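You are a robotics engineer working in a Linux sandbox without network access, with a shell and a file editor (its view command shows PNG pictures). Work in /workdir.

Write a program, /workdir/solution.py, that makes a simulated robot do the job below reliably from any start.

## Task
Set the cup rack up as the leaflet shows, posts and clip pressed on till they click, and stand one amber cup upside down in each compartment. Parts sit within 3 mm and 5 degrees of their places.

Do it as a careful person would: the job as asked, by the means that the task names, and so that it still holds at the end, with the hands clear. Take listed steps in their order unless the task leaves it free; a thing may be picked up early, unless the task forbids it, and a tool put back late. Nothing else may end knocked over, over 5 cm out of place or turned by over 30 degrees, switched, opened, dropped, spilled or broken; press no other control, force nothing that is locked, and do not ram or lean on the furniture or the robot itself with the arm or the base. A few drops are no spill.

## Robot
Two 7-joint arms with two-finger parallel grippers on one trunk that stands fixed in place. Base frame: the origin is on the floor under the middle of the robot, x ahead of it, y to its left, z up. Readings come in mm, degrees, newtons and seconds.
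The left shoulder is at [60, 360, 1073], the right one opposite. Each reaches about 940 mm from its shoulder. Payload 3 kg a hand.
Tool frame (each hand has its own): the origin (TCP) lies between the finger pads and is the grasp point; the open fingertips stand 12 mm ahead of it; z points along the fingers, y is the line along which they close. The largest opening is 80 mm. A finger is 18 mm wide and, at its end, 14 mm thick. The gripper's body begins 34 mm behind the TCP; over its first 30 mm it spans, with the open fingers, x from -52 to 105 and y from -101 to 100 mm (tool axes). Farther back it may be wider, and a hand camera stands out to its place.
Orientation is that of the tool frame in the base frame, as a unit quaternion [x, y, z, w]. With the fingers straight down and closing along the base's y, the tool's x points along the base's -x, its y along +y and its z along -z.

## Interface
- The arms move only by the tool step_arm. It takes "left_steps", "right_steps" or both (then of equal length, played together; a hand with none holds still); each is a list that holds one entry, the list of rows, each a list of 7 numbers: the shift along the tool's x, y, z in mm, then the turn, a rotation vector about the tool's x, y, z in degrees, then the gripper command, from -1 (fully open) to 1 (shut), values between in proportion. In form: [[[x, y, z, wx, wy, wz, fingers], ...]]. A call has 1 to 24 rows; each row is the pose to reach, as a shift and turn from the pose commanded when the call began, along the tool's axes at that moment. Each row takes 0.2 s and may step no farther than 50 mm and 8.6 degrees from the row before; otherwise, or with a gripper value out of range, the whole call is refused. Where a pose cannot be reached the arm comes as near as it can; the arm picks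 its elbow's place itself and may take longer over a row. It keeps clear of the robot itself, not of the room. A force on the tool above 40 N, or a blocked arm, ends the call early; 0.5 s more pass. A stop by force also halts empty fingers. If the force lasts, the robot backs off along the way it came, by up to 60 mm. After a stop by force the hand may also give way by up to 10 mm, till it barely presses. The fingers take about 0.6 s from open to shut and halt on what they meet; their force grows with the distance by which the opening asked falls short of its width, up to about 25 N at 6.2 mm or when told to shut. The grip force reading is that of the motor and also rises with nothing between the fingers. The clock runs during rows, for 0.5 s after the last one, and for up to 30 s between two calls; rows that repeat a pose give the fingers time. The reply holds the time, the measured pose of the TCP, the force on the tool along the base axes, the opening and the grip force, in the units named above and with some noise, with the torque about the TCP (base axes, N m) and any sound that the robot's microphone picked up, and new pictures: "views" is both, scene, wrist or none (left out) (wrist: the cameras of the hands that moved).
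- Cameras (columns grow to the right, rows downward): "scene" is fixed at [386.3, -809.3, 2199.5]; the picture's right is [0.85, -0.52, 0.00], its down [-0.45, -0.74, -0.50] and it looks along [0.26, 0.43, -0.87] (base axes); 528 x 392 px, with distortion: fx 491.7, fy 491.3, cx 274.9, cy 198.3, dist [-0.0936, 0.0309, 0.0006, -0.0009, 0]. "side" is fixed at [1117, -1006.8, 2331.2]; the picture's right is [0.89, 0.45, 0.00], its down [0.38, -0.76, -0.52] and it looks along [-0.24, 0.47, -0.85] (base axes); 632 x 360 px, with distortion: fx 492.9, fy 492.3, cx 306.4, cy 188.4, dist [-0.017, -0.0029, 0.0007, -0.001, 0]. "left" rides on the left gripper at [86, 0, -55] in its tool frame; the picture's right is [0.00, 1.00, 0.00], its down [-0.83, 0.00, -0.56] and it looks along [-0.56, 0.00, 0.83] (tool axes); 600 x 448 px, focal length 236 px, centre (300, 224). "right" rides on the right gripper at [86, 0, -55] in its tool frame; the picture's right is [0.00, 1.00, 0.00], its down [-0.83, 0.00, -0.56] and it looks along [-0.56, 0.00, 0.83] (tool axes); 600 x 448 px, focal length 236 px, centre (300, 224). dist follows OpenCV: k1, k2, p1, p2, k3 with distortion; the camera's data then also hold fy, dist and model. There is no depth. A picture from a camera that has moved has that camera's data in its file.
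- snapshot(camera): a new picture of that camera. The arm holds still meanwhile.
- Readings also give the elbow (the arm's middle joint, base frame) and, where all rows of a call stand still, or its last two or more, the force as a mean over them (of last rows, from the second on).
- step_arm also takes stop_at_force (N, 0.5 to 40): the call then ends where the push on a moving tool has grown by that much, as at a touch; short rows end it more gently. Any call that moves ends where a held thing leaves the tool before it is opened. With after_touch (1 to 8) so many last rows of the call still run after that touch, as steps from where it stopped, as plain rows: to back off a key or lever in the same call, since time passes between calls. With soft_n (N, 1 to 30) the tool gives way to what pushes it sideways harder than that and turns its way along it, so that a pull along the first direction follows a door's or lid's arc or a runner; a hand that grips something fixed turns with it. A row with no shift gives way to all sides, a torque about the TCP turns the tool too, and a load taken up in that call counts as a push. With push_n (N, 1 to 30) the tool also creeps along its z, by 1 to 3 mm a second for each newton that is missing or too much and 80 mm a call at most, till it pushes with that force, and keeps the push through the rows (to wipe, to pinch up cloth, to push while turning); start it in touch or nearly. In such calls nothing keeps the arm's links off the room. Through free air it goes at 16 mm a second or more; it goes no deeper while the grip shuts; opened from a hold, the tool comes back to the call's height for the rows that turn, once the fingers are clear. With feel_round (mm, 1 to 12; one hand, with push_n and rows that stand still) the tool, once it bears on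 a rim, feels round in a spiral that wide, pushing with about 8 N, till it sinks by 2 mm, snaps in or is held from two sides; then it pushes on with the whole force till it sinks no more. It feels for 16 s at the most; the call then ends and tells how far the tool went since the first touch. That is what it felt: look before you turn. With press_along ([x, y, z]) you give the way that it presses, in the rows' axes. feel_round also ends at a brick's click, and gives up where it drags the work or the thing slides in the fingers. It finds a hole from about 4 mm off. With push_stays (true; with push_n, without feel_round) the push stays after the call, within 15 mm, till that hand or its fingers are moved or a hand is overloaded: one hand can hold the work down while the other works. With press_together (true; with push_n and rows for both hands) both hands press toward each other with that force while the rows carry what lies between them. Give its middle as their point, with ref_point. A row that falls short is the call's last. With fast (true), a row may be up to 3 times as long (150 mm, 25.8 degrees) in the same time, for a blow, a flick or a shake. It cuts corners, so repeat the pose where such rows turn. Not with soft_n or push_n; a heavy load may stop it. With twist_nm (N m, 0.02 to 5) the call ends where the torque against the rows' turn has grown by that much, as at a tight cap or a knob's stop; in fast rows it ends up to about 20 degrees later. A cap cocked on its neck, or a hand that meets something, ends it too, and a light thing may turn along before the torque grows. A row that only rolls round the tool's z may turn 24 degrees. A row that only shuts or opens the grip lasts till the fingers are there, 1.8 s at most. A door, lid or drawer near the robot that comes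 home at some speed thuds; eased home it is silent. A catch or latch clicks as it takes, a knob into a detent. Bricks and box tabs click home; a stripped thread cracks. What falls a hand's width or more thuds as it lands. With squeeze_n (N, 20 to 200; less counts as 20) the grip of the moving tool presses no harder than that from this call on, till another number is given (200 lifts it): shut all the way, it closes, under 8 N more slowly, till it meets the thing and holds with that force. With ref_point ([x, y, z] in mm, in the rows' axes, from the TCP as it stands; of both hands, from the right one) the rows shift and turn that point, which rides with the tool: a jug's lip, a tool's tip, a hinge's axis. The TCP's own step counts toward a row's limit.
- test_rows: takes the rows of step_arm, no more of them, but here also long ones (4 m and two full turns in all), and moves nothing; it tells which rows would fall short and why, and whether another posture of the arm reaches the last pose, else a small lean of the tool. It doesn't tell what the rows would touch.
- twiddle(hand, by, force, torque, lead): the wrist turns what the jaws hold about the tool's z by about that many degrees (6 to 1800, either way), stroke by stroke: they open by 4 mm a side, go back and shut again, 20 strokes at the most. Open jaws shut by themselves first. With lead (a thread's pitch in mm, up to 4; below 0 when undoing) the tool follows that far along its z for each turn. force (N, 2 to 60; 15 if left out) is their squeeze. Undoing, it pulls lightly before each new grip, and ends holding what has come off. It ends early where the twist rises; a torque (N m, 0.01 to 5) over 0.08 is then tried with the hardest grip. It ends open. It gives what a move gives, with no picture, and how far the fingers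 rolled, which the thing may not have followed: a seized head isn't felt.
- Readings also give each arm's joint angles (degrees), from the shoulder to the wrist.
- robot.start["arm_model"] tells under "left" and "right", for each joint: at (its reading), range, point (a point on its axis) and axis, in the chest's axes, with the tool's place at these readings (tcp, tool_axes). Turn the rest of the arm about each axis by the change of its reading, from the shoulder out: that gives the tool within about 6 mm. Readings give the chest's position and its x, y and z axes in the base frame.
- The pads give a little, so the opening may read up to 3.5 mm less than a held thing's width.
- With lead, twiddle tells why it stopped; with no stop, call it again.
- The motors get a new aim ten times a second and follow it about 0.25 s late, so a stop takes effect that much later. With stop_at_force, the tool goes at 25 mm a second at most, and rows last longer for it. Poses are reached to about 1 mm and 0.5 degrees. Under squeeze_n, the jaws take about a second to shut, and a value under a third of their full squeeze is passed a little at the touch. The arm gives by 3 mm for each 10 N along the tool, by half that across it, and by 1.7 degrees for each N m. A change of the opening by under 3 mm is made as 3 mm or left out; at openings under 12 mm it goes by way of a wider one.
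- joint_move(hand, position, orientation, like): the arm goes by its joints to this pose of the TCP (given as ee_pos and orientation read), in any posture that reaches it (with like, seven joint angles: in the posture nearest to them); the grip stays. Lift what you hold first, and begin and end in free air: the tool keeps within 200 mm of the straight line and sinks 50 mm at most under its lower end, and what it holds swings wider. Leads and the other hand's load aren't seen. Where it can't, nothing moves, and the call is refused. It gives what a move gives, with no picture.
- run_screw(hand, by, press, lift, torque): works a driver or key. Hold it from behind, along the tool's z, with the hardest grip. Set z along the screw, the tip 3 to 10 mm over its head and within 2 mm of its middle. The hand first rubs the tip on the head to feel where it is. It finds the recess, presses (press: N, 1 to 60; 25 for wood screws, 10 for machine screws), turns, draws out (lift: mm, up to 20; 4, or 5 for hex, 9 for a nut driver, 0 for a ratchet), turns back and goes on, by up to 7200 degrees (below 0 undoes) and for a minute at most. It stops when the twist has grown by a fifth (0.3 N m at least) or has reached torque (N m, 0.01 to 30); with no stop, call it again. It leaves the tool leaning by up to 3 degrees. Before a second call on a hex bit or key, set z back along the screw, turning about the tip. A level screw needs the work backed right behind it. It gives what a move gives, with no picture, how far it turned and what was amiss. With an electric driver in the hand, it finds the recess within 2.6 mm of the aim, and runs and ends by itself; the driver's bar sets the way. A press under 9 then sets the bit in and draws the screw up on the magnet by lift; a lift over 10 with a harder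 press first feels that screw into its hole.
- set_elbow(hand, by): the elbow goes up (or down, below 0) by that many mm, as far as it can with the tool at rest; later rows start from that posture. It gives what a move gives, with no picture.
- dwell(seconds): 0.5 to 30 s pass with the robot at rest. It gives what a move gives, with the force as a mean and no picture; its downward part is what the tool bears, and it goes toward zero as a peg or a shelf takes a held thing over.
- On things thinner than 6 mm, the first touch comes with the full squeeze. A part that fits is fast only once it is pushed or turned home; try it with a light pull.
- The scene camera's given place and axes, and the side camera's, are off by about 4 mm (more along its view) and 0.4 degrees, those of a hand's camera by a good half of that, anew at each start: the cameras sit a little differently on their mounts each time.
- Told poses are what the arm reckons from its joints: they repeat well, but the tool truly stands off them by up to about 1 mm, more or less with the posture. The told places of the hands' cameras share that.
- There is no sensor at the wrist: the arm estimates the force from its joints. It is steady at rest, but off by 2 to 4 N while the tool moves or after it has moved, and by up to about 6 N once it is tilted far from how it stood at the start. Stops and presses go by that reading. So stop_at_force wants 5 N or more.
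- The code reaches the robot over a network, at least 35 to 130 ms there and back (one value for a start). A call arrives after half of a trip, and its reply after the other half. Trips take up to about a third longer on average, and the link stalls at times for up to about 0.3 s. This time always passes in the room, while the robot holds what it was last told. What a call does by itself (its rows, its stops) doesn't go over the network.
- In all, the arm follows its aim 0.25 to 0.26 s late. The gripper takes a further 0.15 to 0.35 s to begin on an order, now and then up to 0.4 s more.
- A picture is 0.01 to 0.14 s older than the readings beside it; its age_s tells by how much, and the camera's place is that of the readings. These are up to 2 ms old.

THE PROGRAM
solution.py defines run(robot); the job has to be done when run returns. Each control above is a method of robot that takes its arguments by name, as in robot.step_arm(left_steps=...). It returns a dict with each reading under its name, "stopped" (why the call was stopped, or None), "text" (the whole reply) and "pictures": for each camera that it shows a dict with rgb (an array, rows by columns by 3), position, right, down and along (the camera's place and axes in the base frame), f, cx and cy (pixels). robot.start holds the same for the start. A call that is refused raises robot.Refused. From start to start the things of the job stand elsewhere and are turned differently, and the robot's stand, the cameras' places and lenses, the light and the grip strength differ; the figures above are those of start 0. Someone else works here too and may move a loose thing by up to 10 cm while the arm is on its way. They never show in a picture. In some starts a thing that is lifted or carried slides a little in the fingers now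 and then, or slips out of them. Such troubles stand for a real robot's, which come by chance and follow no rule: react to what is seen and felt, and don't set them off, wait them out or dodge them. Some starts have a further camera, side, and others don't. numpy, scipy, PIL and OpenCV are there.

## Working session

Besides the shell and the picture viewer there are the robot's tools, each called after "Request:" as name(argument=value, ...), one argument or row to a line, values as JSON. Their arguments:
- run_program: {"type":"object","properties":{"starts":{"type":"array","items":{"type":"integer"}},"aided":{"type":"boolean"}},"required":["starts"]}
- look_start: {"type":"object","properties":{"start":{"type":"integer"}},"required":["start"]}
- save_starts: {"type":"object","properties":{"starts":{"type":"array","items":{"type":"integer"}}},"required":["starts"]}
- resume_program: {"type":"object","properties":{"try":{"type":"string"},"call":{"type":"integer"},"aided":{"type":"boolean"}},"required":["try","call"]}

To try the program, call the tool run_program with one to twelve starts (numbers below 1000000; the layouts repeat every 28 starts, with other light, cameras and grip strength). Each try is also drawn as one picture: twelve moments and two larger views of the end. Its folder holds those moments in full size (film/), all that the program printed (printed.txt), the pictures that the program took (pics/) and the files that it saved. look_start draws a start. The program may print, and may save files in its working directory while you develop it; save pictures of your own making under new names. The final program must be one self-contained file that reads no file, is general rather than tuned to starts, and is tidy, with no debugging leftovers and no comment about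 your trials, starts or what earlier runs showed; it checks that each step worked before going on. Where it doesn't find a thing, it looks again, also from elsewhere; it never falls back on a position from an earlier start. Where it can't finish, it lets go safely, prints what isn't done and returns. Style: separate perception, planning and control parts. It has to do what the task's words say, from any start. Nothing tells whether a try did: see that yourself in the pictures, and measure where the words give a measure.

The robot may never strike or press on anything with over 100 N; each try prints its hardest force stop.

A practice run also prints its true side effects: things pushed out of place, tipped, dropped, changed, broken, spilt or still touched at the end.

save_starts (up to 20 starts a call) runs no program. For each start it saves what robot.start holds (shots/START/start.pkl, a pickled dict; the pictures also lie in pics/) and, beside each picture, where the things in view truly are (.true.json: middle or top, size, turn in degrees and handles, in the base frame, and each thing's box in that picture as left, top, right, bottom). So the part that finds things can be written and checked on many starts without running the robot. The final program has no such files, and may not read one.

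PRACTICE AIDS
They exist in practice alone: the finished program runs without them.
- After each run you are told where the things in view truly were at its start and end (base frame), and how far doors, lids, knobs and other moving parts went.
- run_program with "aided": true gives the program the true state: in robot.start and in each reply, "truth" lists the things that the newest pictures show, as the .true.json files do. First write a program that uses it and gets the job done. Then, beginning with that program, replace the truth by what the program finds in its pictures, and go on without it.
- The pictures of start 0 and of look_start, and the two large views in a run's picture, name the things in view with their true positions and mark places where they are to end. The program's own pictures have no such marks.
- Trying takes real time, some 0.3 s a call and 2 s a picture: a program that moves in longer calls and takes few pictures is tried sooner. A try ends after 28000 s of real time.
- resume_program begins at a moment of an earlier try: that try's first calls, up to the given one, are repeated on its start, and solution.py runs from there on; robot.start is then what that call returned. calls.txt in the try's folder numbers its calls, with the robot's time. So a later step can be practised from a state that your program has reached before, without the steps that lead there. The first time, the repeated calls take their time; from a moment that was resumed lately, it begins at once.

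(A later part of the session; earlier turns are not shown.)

```bash
cd /workdir/dev; cat src/40_finding.py src/42_strays.py src/45_tracking.py
```

```text
# ======================================================================================
# Perception: finding things
# ======================================================================================

ON_LEVEL = (6, 6, 1.5, 0.15, 0.15, 3)


def white_gains(view, level):
    """Channel gains that turn the bare table top grey."""
    points = lattice(*[np.arange(*span, 12) for span in WORK_AREA], [level])
    colours = sample(view.raw.astype(np.float32), view.project(points[view.sees(points)]))
    bright, dim = colours.max(axis=1), colours.min(axis=1)
    plain = colours[(dim > 0.75 * bright) & (bright > 90) & (bright < 245)]
    if len(plain) < 30:
        return np.ones(3)
    middle = np.median(plain / plain.mean(axis=1, keepdims=True), axis=0)
    return 1 / middle


def evidence(view, colour, level):
    """Per pixel: above zero where it has the colour, below where it has not, zero where a hand hides the table."""
    rows, columns = np.mgrid[4:view.raw.shape[0]:8, 4:view.raw.shape[1]:8]
    clear = view.sees(view.onto_level(np.c_[columns.ravel(), rows.ravel()], level)).reshape(rows.shape)
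    clear = cv2.resize(clear.astype(np.float32), view.raw.shape[1::-1])
    return cv2.GaussianBlur((view.mask(colour) - 0.5) * clear, (0, 0), 1.5)


def rim_scores(maps, shape, poses, border):
    """For level poses (x, y, z, yaw): how much the shape's rim has its colour while a border round it has not."""
    cos, sin = np.cos(np.radians(poses[:, 3:])), np.sin(np.radians(poses[:, 3:]))

    def placed(points):
        x, y, z = points.T
        return np.stack([cos * x - sin * y, sin * x + cos * y, 0 * cos + z], -1) + poses[:, None, :3]

    rim = shape.body[::2]
    around = rim * [*(1 + border / np.abs(rim[:, :2]).max(axis=0)), 1]
    rings = [placed(points) for points in (rim, around, around * [1, 1, 0])]
    scores = np.zeros(len(poses))
    for view, image in maps:
        on_rim, by_rim, by_foot = (sample(image, view.project(ring)) for ring in rings)
        scores += (on_rim - np.minimum(by_rim, by_foot)).mean(axis=1)
    return scores


def find_level_thing(views, members, level, others=(), yaws=np.arange(-42, 43, 6.0)):
    """Searches the work area for the rack or the tray, the first of the members. Returns its pose and the fit."""
    shape = members[0][0]
    maps = [(view, evidence(view, shape.colour, level)) for view in views]
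    xs, ys = [np.arange(low + 70, high - 70, 14) for low, high in WORK_AREA]
    poses = np.array(list(product(xs, ys, [level], yaws)))
    scores = rim_scores(maps, shape, poses, 24)
    peaks = np.flatnonzero(scores >= maximum_filter(scores.reshape(len(xs), len(ys), -1), 3).ravel())
    fine = np.array(list(product(np.arange(-21, 22, 3), np.arange(-21, 22, 3), [0], np.arange(-6, 6.1, 1.5))))
    results = []
    for peak in peaks[np.argsort(-scores[peaks])[:3]]:
        near = poses[peak] + fine
        guess = upright(*near[np.argmax(rim_scores(maps, shape, near, 10))])
        for spans in ((8, 8, 0, 0, 0, 3), (32, 32, 0, 0, 0, 0), (17, 17, 0, 0, 0, 0), (4, 4, 4, 0, 0, 0)):
            guess, fit = fit_pose(views, members, guess, ON_LEVEL, spans, others)
        results.append((guess, fit))
    return max(results, key=lambda result: result[1].support * min(1, result[1].edges / 150))


def calibrate_mount(views, rack):
    """The mounting error of one hand's camera, from its finger pads and the level rack in its views."""
    def seen_rack(view):
        return lambda x: view.tool @ inverse(nudge(x)) @ inverse(view.tool) @ rack @ nudge(x[6:])

    sightings = [pads_sighting(view) for view in views] * 2 + [Sighting(v, RACK, seen_rack(v)) for v in views]
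    fit = fit_edges(sightings, (2, 2, 2, 0.4, 0.4, 0.4, 5, 5, 5, 0.001, 0.001, 2))
    return nudge(fit.unknowns), rack @ nudge(fit.unknowns[6:])


def shift_of_mount(views):
    """A first estimate of a camera's mounting error, from the finger pads alone."""
    fit = fit_edges([pads_sighting(view) for view in views], (5, 5, 5, 0.01, 0.01, 0.01), (9, 6, 9, 0, 0, 0))
    return nudge(fit.unknowns)


def amber_discs(view, z, step=2.0):
    """Points on a level plane where the view shows a ring of edges as wide as a cup's top, with amber inside."""
    xs, ys = [np.arange(*span, step) for span in WORK_AREA]
    pixels = view.project(lattice(xs, ys, [z])).reshape(len(xs), len(ys), 2)
    along_x, along_y = np.gradient(cv2.GaussianBlur(sample(view.rgb, pixels), (0, 0), 0.7), axis=(0, 1))
    xx, yy, xy = [(a * b).sum(axis=2) for a, b in ((along_x, along_x), (along_y, along_y), (along_x, along_y))]
    x, y = np.mgrid[-28:29:step, -28:29:step]
    radius, angle = np.hypot(x, y), np.arctan2(y, x)
    ring = np.exp(-0.5 * ((radius - CUP.rounds[0][2]) / 1.5) ** 2)
    rings = sum(cv2.filter2D(part / (xx + yy + 12), -1, ring * wave(2 * angle) / ring.sum())
                for part, wave in ((xx - yy, np.cos), (2 * xy, np.sin)))
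    scores = rings * cv2.filter2D(sample(view.mask("amber"), pixels), -1, (radius < 18) / np.sum(radius < 18))
    peaks = np.argwhere((scores > 0.2) & (scores >= maximum_filter(scores, 11)))
    return [(xs[i], ys[j]) for i, j in sorted(peaks, key=lambda peak: -scores[tuple(peak)])[:16]]


def find_standing_cups(views, level, others):
    """The poses of the upside-down cups in the views that are not among the other (shape, pose)."""
    guesses = [shift(x, y, level + MAT_HEIGHT) for view in views for x, y in amber_discs(view, level + MAT_HEIGHT + 91)]
    fits = [fit_pose(views, alone(CUP), guess, (4, 4, 5, 0.1, 0.1, 0.1), (7, 7, 11, 0, 0, 0), others) for guess in guesses]
    found = []
    for place, _ in sorted(fits, key=lambda result: -result[1].support):
        screens = others + [(CUP, cup) for cup in found]
        if all(np.hypot(*(place - other)[:2, 3]) > 50 for shape, other in screens if shape is CUP):
            place, fit = fit_pose(views, alone(CUP), place, (4, 4, 5, 0.1, 0.1, 0.1), None, screens)
            if confirmed(views, CUP, place, fit, screens):
                found.append(place)
    return found


# ======================================================================================
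# Perception: finding a part that may lie in any way
# ======================================================================================

LOOKALIKES = {"amber": ("amber", "orange"), "red": ("red", "amber")}


def in_work_area(points):
    return np.all([(points[:, k] > low) & (points[:, k] < high) for k, (low, high) in enumerate(WORK_AREA)], axis=0)


def stray_distances(view, colour, level, others):
    """For each pixel, how far it is from one that has the colour and shows neither a hand nor a known thing."""
    mask = view.mask("slate" if colour == "grey" else colour)[::2, ::2] > 0.5
    spots = view.onto_level(2 * np.c_[columns, rows], level)
    alike = [(shape, place) for shape, place in others if shape.colour in LOOKALIKES.get(colour, (colour,))]
    mask[rows, columns] = view.sees(spots, alike, halo=3.0)
    distances = 2 * cv2.distanceTransform(np.uint8(~mask), cv2.DIST_L2, 5)
    return cv2.resize(np.minimum(distances, 999), view.raw.shape[1::-1])


def flips(shape):
    """The turns about a shape's middle that change its silhouette little."""
    return [shift(z=shape.height / 2) @ turn(y=angle) @ shift(z=-shape.height / 2) for angle in (0, 180)]


def stray_guesses(views, shape, level, others, random):
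    """Poses that lay a shape on stray pixels of its colour in all views: a random search from many beginnings."""
    closeness = [1 / (1 + stray_distances(view, shape.colour, level, others) / 3) for view in views]
    points = shape.skin[random.choice(len(shape.skin), 60)] - shape.height / 2 * UP

    def rate(middles, turns):
        placed = middles[:, None] + points @ turns.as_matrix().transpose(0, 2, 1)
        foot = placed[..., 2].min(axis=1) - level
        scores = np.mean([sample(near, view.project(placed)) for view, near in zip(views, closeness)], axis=(0, 2))
        return (scores - 0.02 * np.abs(foot - np.clip(foot, 0, RACK_HEIGHT))) * in_work_area(middles)

    middles = [np.zeros((0, 3))]
    for view, near in zip(views, closeness):
        pixels = np.argwhere(near > 0.9)[:, ::-1]
        for height in (8, 25, 45, 65) if len(pixels) else ():
            middles.append(view.onto_level(random.choice(pixels, 600), level + height))
    middles = np.vstack(middles)
    if not len(middles):
        return []
    angles = np.c_[random.uniform(0, 360, len(middles)), random.choice([0, 30, 60, 90, 90], len(middles))]
    turns = Rotation.from_euler("ZY", angles, degrees=True)
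    for count, spacing, scales in ((80, 15, (14, 10, 7, 7, 5)), (12, 8, (5, 4, 3, 3, 2, 2, 1.5, 1, 1)), (5, 8, ())):
        kept = spread_best(middles, rate(middles, turns), count, spacing)
        middles, turns = middles[kept], turns[kept]
        for scale in scales:
            brood = 1500 // len(kept)
            parents = np.repeat(np.arange(len(kept)), brood)
            steps = random.normal(0, scale, (len(parents), 6)) * random.integers(0, 2, (len(parents), 6))
            steps[::brood] = 0
            arms = np.linalg.norm(np.cross(points[:, None], np.eye(3)), axis=2).mean(axis=0)
            middles, turns = middles[parents] + steps[:, :3], turns[parents] * Rotation.from_rotvec(steps[:, 3:] / arms)
            best = rate(middles, turns).reshape(-1, brood).argmax(axis=1) + brood * np.arange(len(kept))
            middles, turns = middles[best], turns[best]
    return [pose(middle, rotation) @ shift(z=-shape.height / 2) for middle, rotation in zip(middles, turns.as_matrix())]


def spread_best(points, scores, count, spacing):
    """The indices of the best points that keep a distance from each other."""
    kept, left = [], np.argsort(-scores)
    while len(left) and len(kept) < count:
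        kept.append(left[0])
        left = left[np.linalg.norm(points[left] - points[left[0]], axis=1) > spacing]
    return kept


def fit_free(views, shape, guess, others):
    """Fits a pose that may be off in every way, or the wrong way round."""
    results = []
    for place in (guess @ flip for flip in flips(shape)):
        for spans in ((6, 6, 8, 0, 0, 0), (3, 0, 3, 0, 14, 0), (3, 0.3 * np.ptp(shape.skin[:, 1]), 0, 0, 0, 0),
                      (3, 3, 3, 0, 0, 0)):
            place, fit = fit_pose(views, alone(shape), place, (5, 5, 5, 6, 8, 6), spans, others,
                                  place @ shift(z=shape.height / 2))
        results.append((place, fit))
    return max(results, key=lambda result: result[1].support)


def find_stray(views, shape, level, others):
    """The pose of a part that is not among the other (shape, pose), or None."""
    guesses = stray_guesses(views, shape, level, others, np.random.default_rng(0))
    results = [fit_free(views, shape, guess, others) for guess in guesses]
    for place, fit in sorted(results, key=lambda result: -result[1].support * np.sqrt(result[1].edges)):
        if confirmed(views, shape, place, fit, others):
            return place
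    return None


# ======================================================================================
# Perception: keeping what is known up to date
# ======================================================================================

LEAST_SUPPORT = 0.17


def confirmed(views, shape, place, fit, others):
    """Whether both the edges and the colour of a shape are seen where a fit has put it."""
    share, seen = colour_share(views, shape, place, others)
    return fit.support > LEAST_SUPPORT and seen > 0.1 and share > 0.4


def sight_carrier(world, views, carrier):
    """Where the views show the rack or the tray, close to its known place; None if it is not there."""
    others = world.others(carrier, *world.load(carrier))
    guess = upright(*carrier.pose[:2, 3], world.level, yaw_of(carrier.pose))
    place, fit = fit_pose(views, world.members(carrier), guess, ON_LEVEL, (9, 9, 0, 0, 0, 3), others)
    return place if confirmed(views, carrier.shape, place, fit, world.others(carrier)) else None


def track_carrier(world, views, carrier):
    place = sight_carrier(world, views, carrier)
    if place is not None:
        carrier.put(place)
    return place is not None


def track_together(world, main, second, carrier):
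    """Tracks a carrier in the main view, and moves the second view so that the two agree on it."""
    seen = sight_carrier(world, [second], carrier)
    if seen is None or not track_carrier(world, [main], carrier):
        return False
    second.displace(carrier.pose @ inverse(seen))
    return True


def track_part(world, views, part, spread, spans, pivot=None):
    others = world.others(part)
    place, fit = fit_pose(views, alone(part.shape), part.pose, spread, spans, others, pivot)
    seen = confirmed(views, part.shape, place, fit, others)
    if seen:
        part.put(place, part.carrier, part.seat)
    return seen


def track_standing(world, views, part):
    return track_part(world, views, part, (2, 2, 0.5, 0.2, 0.2, 1), (5, 5, 0, 0, 0, 0))


def track_held(world, views, part):
    """Between the pads, a part can slide along them and turn about their closing line."""
    return track_part(world, views, part, (4, 1, 4, 1, 5, 1), (14, 0, 14, 0, 14, 0), part.carrier.pose)
```

```bash
cd /workdir/dev; cat src/60_planning.py
```

```text
# ======================================================================================
# Planning: reach, free room and routes
# ======================================================================================

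SHOULDERS = {"left": np.array([60.0, 360.0, 1073.0]), "right": np.array([60.0, -360.0, 1073.0])}
OTHER = {"left": "right", "right": "left"}
OUTWARD = {"left": 1, "right": -1}
ARM_LENGTH, WRIST_TO_TCP, WRIST_OFFSET, ROLL_RANGE = 719.0, 207.0, 88.0, (-108, 198)
CAMERA_PLACE, CAMERA_LEAN = np.array([86.0, 0.0, -55.0]), 34.0
WIDE_OPEN = 80.0
HAND_SPHERES = np.array([(0, y, -10, 30) for y in (-40, 0, 40)] + [(0, y, -72, 45) for y in (-70, -25, 25, 70)]
                        + [(90, 0, -65, 35)] + [(0, 0, z, 58) for z in (-125, -175, -225)], float)


def pointing(yaw, lean=0.0):
    """The tool looking along `yaw` with its fingers down, leant forward about their closing line."""
    return turn(z=yaw) @ turn(y=180 - lean)


def looking_at(target, yaw, elevation, distance):
    """The tool pose whose camera looks down at the target by `elevation`, along `yaw`."""
    tool = pointing(yaw, 90 - elevation - CAMERA_LEAN)
    eye = apply(pose(target) @ turn(z=yaw) @ turn(y=elevation), (-distance, 0, 0))
    return pose(eye) @ tool @ pose(-CAMERA_PLACE)


def parked(side):
    return shift(470, 430 * OUTWARD[side], 990) @ pointing(-20 * OUTWARD[side])


def bearing(side, point):
    away = point - SHOULDERS[side]
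    return np.degrees(np.arctan2(away[1], away[0]))


def shoulder_from_wrist(side, tool):
    return apply(inverse(tool), SHOULDERS[side]) + WRIST_TO_TCP * UP


def roll_of(side, tool):
    """How far the last joint has turned the hand's camera away from the shoulder."""
    x, y, _ = shoulder_from_wrist(side, tool)
    return (np.degrees(np.arctan2(y, x)) + 135) % 360 - 135


def spare_reach(side, tool):
    """By how much the arm is short of being stretched at a tool pose; negative where it cannot get there."""
    if not ROLL_RANGE[0] < roll_of(side, tool) < ROLL_RANGE[1]:
        return -np.inf
    x, y, z = shoulder_from_wrist(side, tool)
    return ARM_LENGTH - np.hypot(np.hypot(x, y) - WRIST_OFFSET, z)


def arm_spheres(side, tool):
    """Spheres (x, y, z, radius) that cover the hand, the wrist and the forearm."""
    shoulder = SHOULDERS[side]
    wrist = apply(tool, (*WRIST_OFFSET * unit(shoulder_from_wrist(side, tool)[:2]), -WRIST_TO_TCP))
    bend = np.sqrt(max(ARM_LENGTH ** 2 - np.sum((wrist - shoulder) ** 2), 0))
    forearm = np.linspace(wrist, (wrist + shoulder + bend * UP) / 2, 6)
    return np.vstack([np.c_[apply(tool, HAND_SPHERES[:, :3]), HAND_SPHERES[:, 3]], np.c_[forearm, np.full(6, 85)]])


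def arms_clear(side, tools, other_tool, margin=20.0):
    """Whether an arm keeps clear of the other one at all these tool poses."""
    own, other = np.vstack([arm_spheres(side, tool) for tool in tools]), arm_spheres(OTHER[side], other_tool)
    return bool(np.min(cdist(own[:, :3], other[:, :3]) - own[:, 3:] - other[:, 3]) > margin)


@lru_cache(maxsize=64)
def hand_corners(gap):
    """The points of a hand that can be its lowest."""
    ys = (-gap / 2 - 14, -gap / 2, gap / 2, gap / 2 + 14)
    return np.vstack([lattice((-6, 6), ys, [12]), lattice((-9, 9), ys, [9]),
                      lattice((-15, 15), np.linspace(-101, 101, 9), [-36]),
                      lattice((-53, 72, 112), (-20, 20), (-44, -84)), circle(70, -250, 8)[:, :3]])


def obstacle_points(others):
    return np.vstack([np.zeros((0, 3))] + [apply(place, shape.skin) for shape, place in others])


def free_room(tool, gap, obstacles, level):
    """The room, up to 10 mm, that the obstacle points and the table leave a hand that comes straight down."""
    lowest = apply(tool, hand_corners(gap))[:, 2].min()
    near = obstacles[(obstacles[:, 2] > lowest - 10) & (np.abs(obstacles[:, :2] - tool[:2, 3]).max(axis=1) < 150)]
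    room = min(lowest - level, 10.0)
    if len(near) and room > 0:
        swept = np.vstack([near - rise * UP for rise in (0, 12, 30)])
        room = min(room, clearance(hand_solids(gap), apply(inverse(tool), swept)))
    return room


def stations(start, route, spacing=25.0):
    """Closely spaced poses along a route."""
    tools = []
    for first, second in zip([start, *route], route):
        distance, angle = apart(first, second)
        count = 1 + int(max(distance, 2 * angle) / spacing)
        tools += [between(first, second, (k + 1) / count) for k in range(count)]
    return tools


def plan_route(side, start, goal, moving, obstacles, level):
    """Waypoints up, across and down to the goal that keep the moving points (tool frame) above all obstacles."""
    way = [start, goal]
    rolls = [roll_of(side, tool) for tool in way]
    if abs(rolls[1] - rolls[0]) > 120:
        middle = between(start, goal, 0.5)[:3, 3]
        way.insert(1, pose(middle) @ pointing(bearing(side, middle) + np.mean(rolls)))
    height, tree = -np.inf, cKDTree(obstacles[:, :2])
    for tool in [start, *stations(start, way[1:])]:
        points = apply(tool, moving)
        tops = [obstacles[below, 2].max(initial=level + MAT_HEIGHT) for below in tree.query_ball_point(points[:, :2], 28)]
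        height = max(height, tool[2, 3] + np.max(tops - points[:, 2]) + 15)
    raised = [shift(z=max(0, height - tool[2, 3])) @ tool for tool in way]
    route = [*raised, goal]
    return [tool for before, tool in zip([start, *route], route) if max(apart(before, tool)) > 1e-3] or [goal]


# ======================================================================================
# Planning: grasps, pushes and viewpoints
# ======================================================================================

@dataclass
class Grasp:
    """A tool pose in a thing's frame, the thing's width there, and what speaks against it."""
    tool: np.ndarray
    width: float
    cost: float

    @property
    def opening(self):
        return self.width + 15


@dataclass
class Transfer:
    """How a hand takes a thing and brings it to a goal, with the tool's poses there."""
    side: str
    thing: Thing
    grasp: Grasp
    take: np.ndarray
    leave: np.ndarray
    cost: float


@lru_cache
def grasps(shape):
    """The grasps from above on a standing thing, the best first."""
    if shape is RACK:
        found = [Grasp(shift(RACK_WALL / 2 - RACK_HALF[0], offset, RACK_HEIGHT - 4) @ pointing(yaw, lean),
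                       RACK_WALL, 0.1 * abs(offset) + 0.3 * lean)
                 for offset, yaw, lean in product((0, 70, -70), (90, -90), (0, 15))]
    elif shape in DIVIDERS:
        found = [Grasp(shift(0, offset, shape.height - 4) @ pointing(-90, lean), shape.width,
                       0.1 * abs(offset) + 0.3 * lean) for offset, lean in product((0, 20, -20), (0, 6, 12, 18))]
    elif shape is CLIP:
        found = [Grasp(shift(z=shape.height - 3) @ pointing(-90, lean), shape.width, 0.3 * lean) for lean in (0, 10, 20)]
    else:
        z, leans = (POST_SHOULDER - 8, range(0, 41, 8)) if shape is POST else (CUP_HEIGHT - 13, range(0, 26, 5))
        found = [Grasp(shift(z=z) @ pointing(0, lean) @ shift(z=-3), shape.width, 0.3 * lean) for lean in leans]
    return sorted(found, key=lambda grasp: grasp.cost)


def spins(shape):
    """The turns about its own z that leave a shape as it is."""
    step = 15 if shape.rounds else 360 if shape in (RACK, TRAY) else 180
    return [turn(z=angle) for angle in range(0, 360, step)]


def easiest(side, tools, roll, gap, obstacles, level):
    """The least strain among tool poses, and the pose that has it; infinite if the hand gets to none."""
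    spares = [spare_reach(side, tool) for tool in tools]
    options = [(0.4 * max(0, 30 - spare) + 0.01 * abs(roll_of(side, tool) - roll), tool)
               for spare, tool in zip(spares, tools) if spare > 8]
    best = (np.inf, None)
    for strain, tool in sorted(options, key=lambda option: option[0]):
        if strain < best[0]:
            room = free_room(tool, gap, obstacles, level)
            if room > 1.5 and strain + max(0, 7 - room) < best[0]:
                best = (strain + max(0, 7 - room), tool)
    return best


def plan_transfer(world, things, goal, choice, sides=tuple(SHOULDERS)):
    """The easiest way to bring one of some like things to the goal with one of a choice of grasps, or None."""
    best = None
    for thing in things:
        ends = [(place, obstacle_points(world.others(thing, *world.load(thing))
                                        + placed_at(place, world.members(thing)))) for place in (goal, thing.pose)]
        for grasp, side in product(choice, sides):
            cost, tools = grasp.cost, []
            for place, obstacles in ends:
                if cost < (best.cost - 0.5 if best else np.inf):
                    options = [place @ spin @ grasp.tool for spin in spins(thing.shape)]
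                    roll = roll_of(side, tools[0]) if tools else 0.0
                    strain, tool = easiest(side, options, roll, grasp.opening, obstacles, world.level)
                    cost, tools = cost + strain, [tool, *tools]
            if cost < (best.cost - 0.5 if best else np.inf):
                best = Transfer(side, thing, grasp, *tools, cost)
    return best


def plan_drag(world, carrier, goal):
    """How to slide the rack by its front wall, or the tray by a divider that stands in it."""
    choice = grasps(RACK) if carrier.shape is RACK else [
        Grasp(part.own @ spin @ grasp.tool, grasp.width, grasp.cost + 0.05 * part.own[0, 3])
        for part in world.load(carrier) if part.shape in DIVIDERS
        for grasp in grasps(part.shape) for spin in spins(part.shape)]
    return plan_transfer(world, [carrier], goal, choice)


def plan_push(world, carrier, target):
    """The side and the tool poses (before, at and after the touch) to push a carrier with two fingers, or None."""
    way = apply(inverse(carrier.pose), target)
    axis = int(abs(way[1]) > abs(way[0]))
    half, lean, height = (RACK_HALF, 30, 48) if carrier.shape is RACK else (TRAY_HALF, 0, 2.5)
    touch = upright(*carrier.pose[:2, 3], world.level, yaw_of(carrier.pose) + 90 * axis + 180 * (way[axis] < 0))
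    touch = touch @ shift(-half[axis] - 8, 0, height)
    tools = [touch @ shift(x) @ pointing(0, lean) @ shift(z=-12) for x in (-10, 0, abs(way[axis]))]
    room = free_room(tools[0], WIDE_OPEN, obstacle_points(world.others()), world.level)
    spares = {side: min(spare_reach(side, tool) for tool in tools) for side in SHOULDERS}
    side = max(spares, key=spares.get)
    return (side, *tools) if spares[side] > 8 and room > 1.5 else None


def viewpoints(side, target, level, swings, elevations, distances):
    """Tool poses within reach and well above the table from which a hand's camera sees the target."""
    for swing, elevation, distance in product(swings, elevations, distances):
        tool = looking_at(target, bearing(side, target) + swing, elevation, distance)
        if 25 < spare_reach(side, tool) < 400 and apply(tool, hand_corners(WIDE_OPEN))[:, 2].min() > level + 135:
            yield tool


def plan_overviews(side, target, level, swings=(-30, 30)):
    """For each swing to the side, the steepest view of the target that the hand can get."""
    firsts = [next(viewpoints(side, target, level, [swing], range(65, 24, -5), (320, 380)), None) for swing in swings]
    return [tool for tool in firsts if tool is not None]


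def plan_watch(world, side, present, holder, gap, shape, place):
    """Where one hand watches best a part that the other holds, across that hand's own line of sight."""
    points = apply(place, shape.skin[::3])
    middle = points.mean(axis=0)
    across = unit(np.cross(UP, middle - apply(holder, CAMERA_PLACE)))

    def worth(tool):
        eye = apply(tool, CAMERA_PLACE)
        hidden = hidden_by(hand_solids(gap), *(apply(inverse(holder), p) for p in (eye, points)), 2.0)
        return (1 - hidden.mean()) * (0.3 + abs(unit(middle - eye) @ across)) / np.linalg.norm(middle - eye)

    options = viewpoints(side, middle - 30 * UP, world.level, range(-60, 61, 15), (27, 35, 43), (300, 360, 420, 480))
    for tool in sorted(options, key=lambda tool: -worth(tool) / (1 + apart(present, tool)[0] / 2000)):
        if arms_clear(side, stations(present, [tool], 50), holder) and arms_clear(side, [tool], holder, 45):
            return tool
    return present
```

```bash
cd /workdir/dev; cat src/70_arms.py src/80_skills.py; cat devlog.py e5.py
```

```text
# ======================================================================================
# Control: the arms
# ======================================================================================

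MAX_ROWS = 24


class Trouble(Exception):
    """A step did not go as planned."""


class Arm:
    """One arm with its hand and camera, and their newest readings. `pose` is that of the tool."""

    def __init__(self, arms, side):
        self.arms, self.side = arms, side
        self.mount, self.gains = np.eye(4), np.ones(3)
        self.read(arms.robot.start)
        self.opening, self.held_width = self.gap, None

    def read(self, reply):
        rotation = Rotation.from_quat(reply[f"{self.side}_orientation"]).as_matrix()
        self.pose = pose(reply[f"{self.side}_ee_pos"], rotation)
        self.gap = reply[f"{self.side}_finger_gap"]
        self.force = np.array(reply[f"{self.side}_wrist_force"])

    @property
    def other(self):
        return self.arms[OTHER[self.side]]

    def play(self, path, **options):
        """Runs through up to MAX_ROWS tool poses. Returns why it stopped early, or None."""
        fingers = float(np.clip(1 - 2 * self.opening / WIDE_OPEN, -1, 1))
        rows = [[*as_step(inverse(self.pose) @ tool).tolist(), fingers] for tool in path]
        stopped = self.arms.call("step_arm", **{f"{self.side}_steps": [rows]}, **options)["stopped"]
        for arm in self.arms.values():
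            if arm.held_width and (arm.gap < arm.held_width / 2 or arm is self and "left the tool" in (stopped or "")):
                arm.held_width = None
                raise Trouble(f"the {arm.side} hand lost its load")
        return stopped

    def rows(self, waypoints, pace):
        """Tool poses at most `pace` apart that ease from waypoint to waypoint, in pieces of one call each."""
        path = []
        for first, second in zip([self.pose, *waypoints], waypoints):
            distance, angle = apart(first, second)
            ease_in = [] if path else [0.4]
            speeds = ease_in + [1.0] * int(np.ceil(max(distance / pace, angle / 7.5) - sum(ease_in) - 0.4)) + [0.4]
            path += [between(first, second, share) for share in np.cumsum(speeds) / sum(speeds)]
        return np.array_split(np.array(path), -(-len(path) // MAX_ROWS))

    def move(self, *waypoints, pace=30.0, **options):
        """Goes straight from waypoint to waypoint, expecting nothing in the way."""
        for piece in self.rows(waypoints, pace):
            stopped = self.play(piece, **options)
            distance, angle = apart(self.pose, piece[-1])
            if stopped or distance > 15 or angle > 5:
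                raise Trouble(stopped or f"the {self.side} arm fell short")

    def rise(self, height, **options):
        self.move(shift(z=height) @ self.pose, **options)

    def feel(self, *waypoints, force=8.0, pace=5.0):
        """Goes slowly through the waypoints till it touches. Returns how far above the last one it ends."""
        for piece in self.rows(waypoints, pace):
            if self.play(piece, stop_at_force=force):
                break
        return self.pose[2, 3] - waypoints[-1][2, 3]

    def open(self, opening):
        self.opening, self.held_width = opening, None
        self.play([self.pose] * 3)

    def grip(self, width):
        self.open(0.0)
        if not max(width - 4, 1.5) < self.gap < width + 3:
            raise Trouble(f"the fingers shut to {self.gap:.0f} mm instead of {width:.0f} mm")
        self.held_width = self.gap

    def look(self):
        picture = self.arms.robot.snapshot(camera=self.side)["pictures"][self.side]
        hands = {arm.side: (arm.pose, arm.gap) for arm in self.arms.values()}
        return View(picture, self.side, hands, self.mount, self.gains)


class Arms(dict):
    """Both arms by their sides, and the number of clicks heard so far."""

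    def __init__(self, robot):
        self.robot, self.clicks = robot, 0
        super().__init__({side: Arm(self, side) for side in SHOULDERS})

    def call(self, control, **arguments):
        try:
            reply = getattr(self.robot, control)(**arguments)
        except self.robot.Refused as refusal:
            raise Trouble(str(refusal)) from refusal
        for arm in self.values():
            arm.read(reply)
        self.clicks += any(sound in str(reply.get("heard")) for sound in ("snap", "click"))
        return reply


# ======================================================================================
# Control: skills
# ======================================================================================

RACK_WORKPLACE = (695.0, -122.0)
TRAY_WORK_DEPTH = 718.0


class Worker:
    """The robot at the table, with what it knows of the things there."""

    def __init__(self, robot):
        self.arms, self.world = Arms(robot), World()

    # Moving about

    def route(self, arm, goal):
        load = self.world.load(arm)
        moving = [hand_corners(max(arm.gap, arm.opening))] + [apply(part.own, part.shape.skin[::4]) for part in load]
        obstacles = obstacle_points(self.world.others(*load))
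        return plan_route(arm.side, arm.pose, goal, np.vstack(moving), obstacles, self.world.level)

    def go(self, arm, goal):
        """Takes a hand to a pose over everything on the table; the other hand makes way if it has to."""
        route = self.route(arm, goal)
        if not arms_clear(arm.side, stations(arm.pose, route, 50), arm.other.pose):
            if arm.other.held_width:
                raise Trouble("the arms are in each other's way")
            arm.other.move(*self.route(arm.other, parked(arm.other.side)), pace=40)
        arm.move(*route, pace=24 if arm.held_width else 40)

    def look_from(self, arm, tool):
        arm.opening = WIDE_OPEN
        if max(apart(arm.pose, tool)) > 3 or arm.gap < WIDE_OPEN - 5:
            self.go(arm, tool)
        return arm.look()

    # Finding things

    def calibrate(self, arm, near):
        """Finds the rack with one hand's camera, and from it that camera's errors."""
        views = self.overviews(arm, near)
        arm.mount, arm.gains = shift_of_mount(views) @ arm.mount, white_gains(views[0], self.world.level)
        for view in views:
            view.correct(arm.mount, arm.gains)
        rack, fit = find_level_thing(views, alone(RACK), self.world.level)
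        if not confirmed(views, RACK, rack, fit, ()):
            raise Trouble("the rack is not in sight")
        error, rack = calibrate_mount(views, upright(*rack[:3, 3], yaw_of(rack)))
        arm.mount = error @ arm.mount
        return rack

    def overviews(self, arm, near):
        return [self.look_from(arm, tool) for tool in plan_overviews(arm.side, near, self.world.level)]

    def survey(self):
        world = self.world
        rack = self.calibrate(self.arms["right"], np.array([790, -100, TABLE_HEIGHT + 30]))
        views = self.overviews(self.arms["right"], np.array([790, -400, TABLE_HEIGHT + 50]))
        again = self.calibrate(self.arms["left"], rack[:3, 3] + 30 * UP)
        world.level, world.rack = (rack[2, 3] + again[2, 3]) / 2, Thing(RACK, again)
        world.parts += [Thing(CUP, place) for place in find_standing_cups(views, world.level, world.others())]
        views = self.overviews(self.arms["left"], np.array([790, 200, TABLE_HEIGHT + 20]))
        tray, fit = find_level_thing(views, alone(TRAY) + TRAY_STANDS, world.level, world.others())
        if not confirmed(views, TRAY, tray, fit, world.others()):
            raise Trouble("the tray is not in sight")
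        world.tray = Thing(TRAY, tray)
        world.parts += [Thing(shape, own, world.tray) for shape, own in TRAY_STANDS]

    # Taking

    def take(self, transfer):
        """Shuts the fingers on a thing, after a last look from just above it."""
        arm, thing = self.arms[transfer.side], transfer.thing
        grasp = inverse(thing.pose) @ transfer.take
        arm.opening = transfer.grasp.opening
        self.go(arm, shift(z=50) @ transfer.take)
        views = [arm.look()]
        if thing.shape in (RACK, TRAY):
            seen = track_carrier(self.world, views, thing)
        else:
            if thing.carrier:
                track_carrier(self.world, views, thing.carrier)
            seen = track_standing(self.world, views, thing)
        if not seen:
            raise Trouble(f"the {thing.shape.name} is not where it was")
        if arm.feel(shift(z=28) @ thing.pose @ grasp, thing.pose @ grasp) > 3:
            raise Trouble("the fingers met something on their way down")
        arm.grip(transfer.grasp.width)
        return arm

    def drag(self, carrier, goal):
        transfer = plan_drag(self.world, carrier, goal)
        if not transfer:
            raise Trouble(f"the {carrier.shape.name} is out of reach")
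        arm = self.take(transfer)
        start = upright(*carrier.pose[:2, 3], goal[2, 3], yaw_of(carrier.pose))
        arm.move(goal @ inverse(start) @ arm.pose, pace=8)
        carrier.put(goal)
        arm.open(transfer.grasp.opening)
        arm.rise(70)
        if not track_carrier(self.world, [arm.look()], carrier):
            raise Trouble(f"the {carrier.shape.name} did not follow the hand")

    def push(self, carrier, target):
        plan = plan_push(self.world, carrier, target)
        if not plan:
            raise Trouble(f"there is no room to push the {carrier.shape.name}")
        side, before, touch, after = plan
        arm = self.arms[side]
        if not track_carrier(self.world, [self.look_from(arm, shift(z=70) @ before)], carrier):
            raise Trouble(f"the {carrier.shape.name} is not where it was")
        if arm.feel(before) > 3:
            raise Trouble("the fingers met something on their way down")
        arm.feel(after, force=25)
        carrier.put(shift(*(arm.pose - touch)[:2, 3]) @ carrier.pose)
        back = before @ inverse(touch) @ arm.pose
        arm.move(back, shift(z=90) @ back, pace=15)
        if not track_carrier(self.world, [arm.look()], carrier):
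            raise Trouble(f"the {carrier.shape.name} did not follow the hand")

    # Seating

    def both_views(self, arm):
        views = [arm.look(), arm.other.look()]
        if not track_together(self.world, *views, self.world.rack):
            raise Trouble("the rack is not where it was")
        return views

    def insert(self, arm, part, seat):
        """Lines the held part up over its seat, as both cameras see it, and lowers it in."""
        depth = RACK_HEIGHT - seat.place[2, 3]

        def seated_tool():
            return nearest_like(part.shape, self.world.rack.pose @ seat.place, part.pose) @ inverse(part.own)

        for _ in range(6):
            if not track_held(self.world, self.both_views(arm), part):
                raise Trouble(f"the {part.shape.name} is not seen in the hand")
            tool = seated_tool()
            distance, angle = apart(arm.pose, shift(z=depth + 10) @ tool)
            if distance > 5 or angle > 3:
                arm.move(shift(z=depth + 20) @ tool, shift(z=depth + 10) @ tool, pace=6)
                continue
            if arm.feel(shift(z=depth + 14) @ tool, shift(z=depth) @ tool, shift(z=-4) @ tool) < 4:
                return tool
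            arm.move(shift(z=depth + 10 + tool[2, 3] - arm.pose[2, 3]) @ arm.pose, pace=6)
        raise Trouble(f"the {part.shape.name} does not go in")

    def press(self, arm, clicks):
        """Presses straight down, harder and harder, till a new click is heard, and eases off again."""
        start, ordered = arm.pose[2, 3], 0.0
        while self.arms.clicks == clicks and arm.force[2] < 31 and start - arm.pose[2, 3] < 7 and ordered < 30:
            step = 6.0 if arm.force[2] < 15 else 3.0
            if arm.play([shift(z=-step * share) @ arm.pose for share in (0.3, 0.6, 1, 1)]):
                return self.arms.clicks > clicks
            ordered += step
        if ordered:
            arm.play([shift(z=ordered - (start - arm.pose[2, 3])) @ arm.pose] * 3)
        return self.arms.clicks > clicks

    def fill(self, seat):
        world = self.world
        loose = [part for part in world.parts if part.shape is seat.shape and not part.seat]
        transfer = plan_transfer(world, loose, world.rack.pose @ seat.place, grasps(seat.shape))
        if not transfer:
            raise Trouble(f"no {seat.shape.name} can be taken")
        arm, part = self.take(transfer), transfer.thing
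        part.put(part.pose, arm)
        arm.rise(25, pace=6)
        self.go(arm, shift(z=RACK_HEIGHT - seat.place[2, 3] + 10) @ transfer.leave)
        watcher = arm.other
        watcher.opening = WIDE_OPEN
        self.go(watcher, plan_watch(world, watcher.side, watcher.pose, arm.pose, arm.gap, part.shape, part.pose))
        clicks = self.arms.clicks
        self.insert(arm, part, seat)
        clicked = part.shape not in (POST, CLIP) or self.press(arm, clicks)
        arm.open(part.shape.width + 10)
        part.put(nearest_like(part.shape, world.rack.pose @ seat.place, part.pose), world.rack, seat)
        arm.rise(60, pace=15)
        if not track_part(world, self.both_views(arm), part, (3, 3, 3, 2, 2, 2), (5, 5, 8, 0, 0, 0)):
            raise Trouble(f"the {part.shape.name} is not in its seat")
        if not clicked:
            raise Trouble("no click")




# ---- development logging ----
import pickle as _pk, time as _tm, sys as _sys, os as _os, traceback as _tb
np.set_printoptions(precision=1,suppress=True,linewidth=200)
_st={'n':0,'t0':_tm.time()}
def dbg(*a):
    with open('log.txt','a') as f: print(*[round(float(x),2) if isinstance(x,(float,np.floating)) else x for x in a],file=f)
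def _where():
    f=_sys._getframe(2);n=[]
    while f and f.f_code.co_name!='run':
        if f.f_code.co_name not in('play','move','<listcomp>','wrapped','fill','look_from'): n.append(f.f_code.co_name)
        f=f.f_back
    return '/'.join(n[:2][::-1])
_call=Arms.call
def _c(self,control,**kw):
    r=_call(self,control,**kw);_st['n']+=1
    side='left' if 'left_steps' in kw or kw.get('hand')=='left' else 'right';a=self[side]
    dbg(f"#{_st['n']} t{r['time']:.0f} w{_tm.time()-_st['t0']:.0f} {_where()} {side[0].upper()}",a.pose[:3,3],'g',a.gap,'F',a.force,'HEARD '+r['heard'] if r.get('heard') else '',(r['stopped'] or '')[15:130].split(';')[0])
    return r
Arms.call=_c
def _l(self):
    r=self.arms.robot.snapshot(camera=self.side)
    v=View(r["pictures"][self.side],self.side,{a.side:(a.pose,a.gap) for a in self.arms.values()},self.mount,self.gains)
    _st['n']+=1;v.n=_st['n']
    _os.makedirs('views',exist_ok=True)
    w=_st.get('world');tag=lambda c: None if c is None else getattr(c,'side',None) or c.shape.name
    _pk.dump(dict(raw=cv2.imencode('.png',v.raw)[1],told=v.told,f=v.focal,side=v.side,hands=v.hands,mount=self.mount,gains=self.gains,truth=r.get('truth'),level=w.level,
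        things=[(t.shape.name,t.pose) for t in w.things()],tags=[(tag(t.carrier),t.seat and t.seat.name) for t in w.things()]),open(f"views/{_st['n']:03d}.pkl",'wb'))
    dbg(f"#{_st['n']} look {self.side[0].upper()} {_where()}")
    return v
Arm.look=_l
_winit=World.__init__
def _wi(self,*a,**k): _winit(self,*a,**k);_st.setdefault('world',self)
World.__init__=_wi
def _after(name,show):
    f=globals().get(name)
    if f is None: return
    def wrapped(*a,**k):
        t=_tm.process_time();r=f(*a,**k);_st['cpu']=_tm.process_time()-t;show(r,*a,**k);return r
    globals()[name]=wrapped
_after('confirmed',lambda r,views,shape,place,fit,others,*a:dbg('   ','ok' if r else 'NO',shape.name,place[:3,3],round(yaw_of(place),1),'d',fit.unknowns,'s',fit.support,fit.edges,'c',*colour_share(views,shape,place,others)))
_after('plan_transfer',lambda r,*a,**k:dbg('   plan',*((r.side,'cost',r.cost,'lean',180-tilt_of(r.leave),'roll',roll_of(r.side,r.take),roll_of(r.side,r.leave),'spare',spare_reach(r.side,r.take),spare_reach(r.side,r.leave)) if r else ['none']),'cpu',_st['cpu']))
_after('calibrate_mount',lambda r,*a:dbg('   mount',as_step(r[0]),as_step(r[1])))
_after('shift_of_mount',lambda r,*a:dbg('   mount0',as_step(r)))
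def _ti(self,*a): Exception.__init__(self,*a);dbg('TROUBLE',*a)
Trouble.__init__=_ti
_fill=Worker.fill
def _f(self,seat,*a): dbg('==',seat.name);return _fill(self,seat,*a)
Worker.fill=_f;_f.__code__=_f.__code__.replace(co_name='fill')
def run(robot):
    w=Worker(robot);W=w.world;w.survey();homes=[W.rack.pose[:3,3].copy(),W.tray.pose[:3,3].copy()]
    def attempt(f,*a):
        try: f(*a);return True
        except Trouble as e:
            print(_st['n'],f.__name__,getattr(a[0],'name',''),e)
            last=min(w.arms.values(),key=lambda a:a.opening);near=last.pose[:3,3]*[1,1,0]+[0,0,770]
            for arm in w.arms.values():
                arm.look()
                for p in W.load(arm):
                    if arm.held_width: arm.feel(shift(z=-100)@arm.pose)
                    W.parts.remove(p)
                if arm.opening<5: arm.open(arm.gap+15)
                if arm.pose[2,3]<900: arm.rise(900-arm.pose[2,3])
            vs=w.overviews(last,near)
            if 'where it was' in str(e) or 'follow' in str(e):
                for c in (W.rack,W.tray):
                    if c.shape.name in str(e): c.put(find_level_thing(vs,W.members(c),W.level,W.others(c,*W.load(c)))[0])
                if getattr(a[0],'shape',0) is CUP:
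                    W.parts=[p for p in W.parts if p.shape is not CUP or p.seat]
            if getattr(a[0],'shape',0) is CUP: W.parts+=[Thing(CUP,p) for p in find_standing_cups(vs,W.level,W.others())]
            return False
    for k in range(2):
        if attempt(w.drag,W.rack,upright(*RACK_WORKPLACE,W.level)): break
    for k in range(2):
        T=upright(*W.tray.pose[:2,3],W.level,yaw_of(W.tray.pose))
        if attempt(w.drag,W.tray,T@shift((TRAY_WORK_DEPTH-T[0,3])/T[0,0])): break
    for seat in leaflet_seats():
        for k in range(2):
            if attempt(w.fill,seat) or W.filled(seat): break
    attempt(w.push,W.tray,homes[1]);attempt(w.push,W.rack,homes[0])
    w.overviews(w.arms['right'],W.rack.pose[:3,3]+[0,0,50])
```

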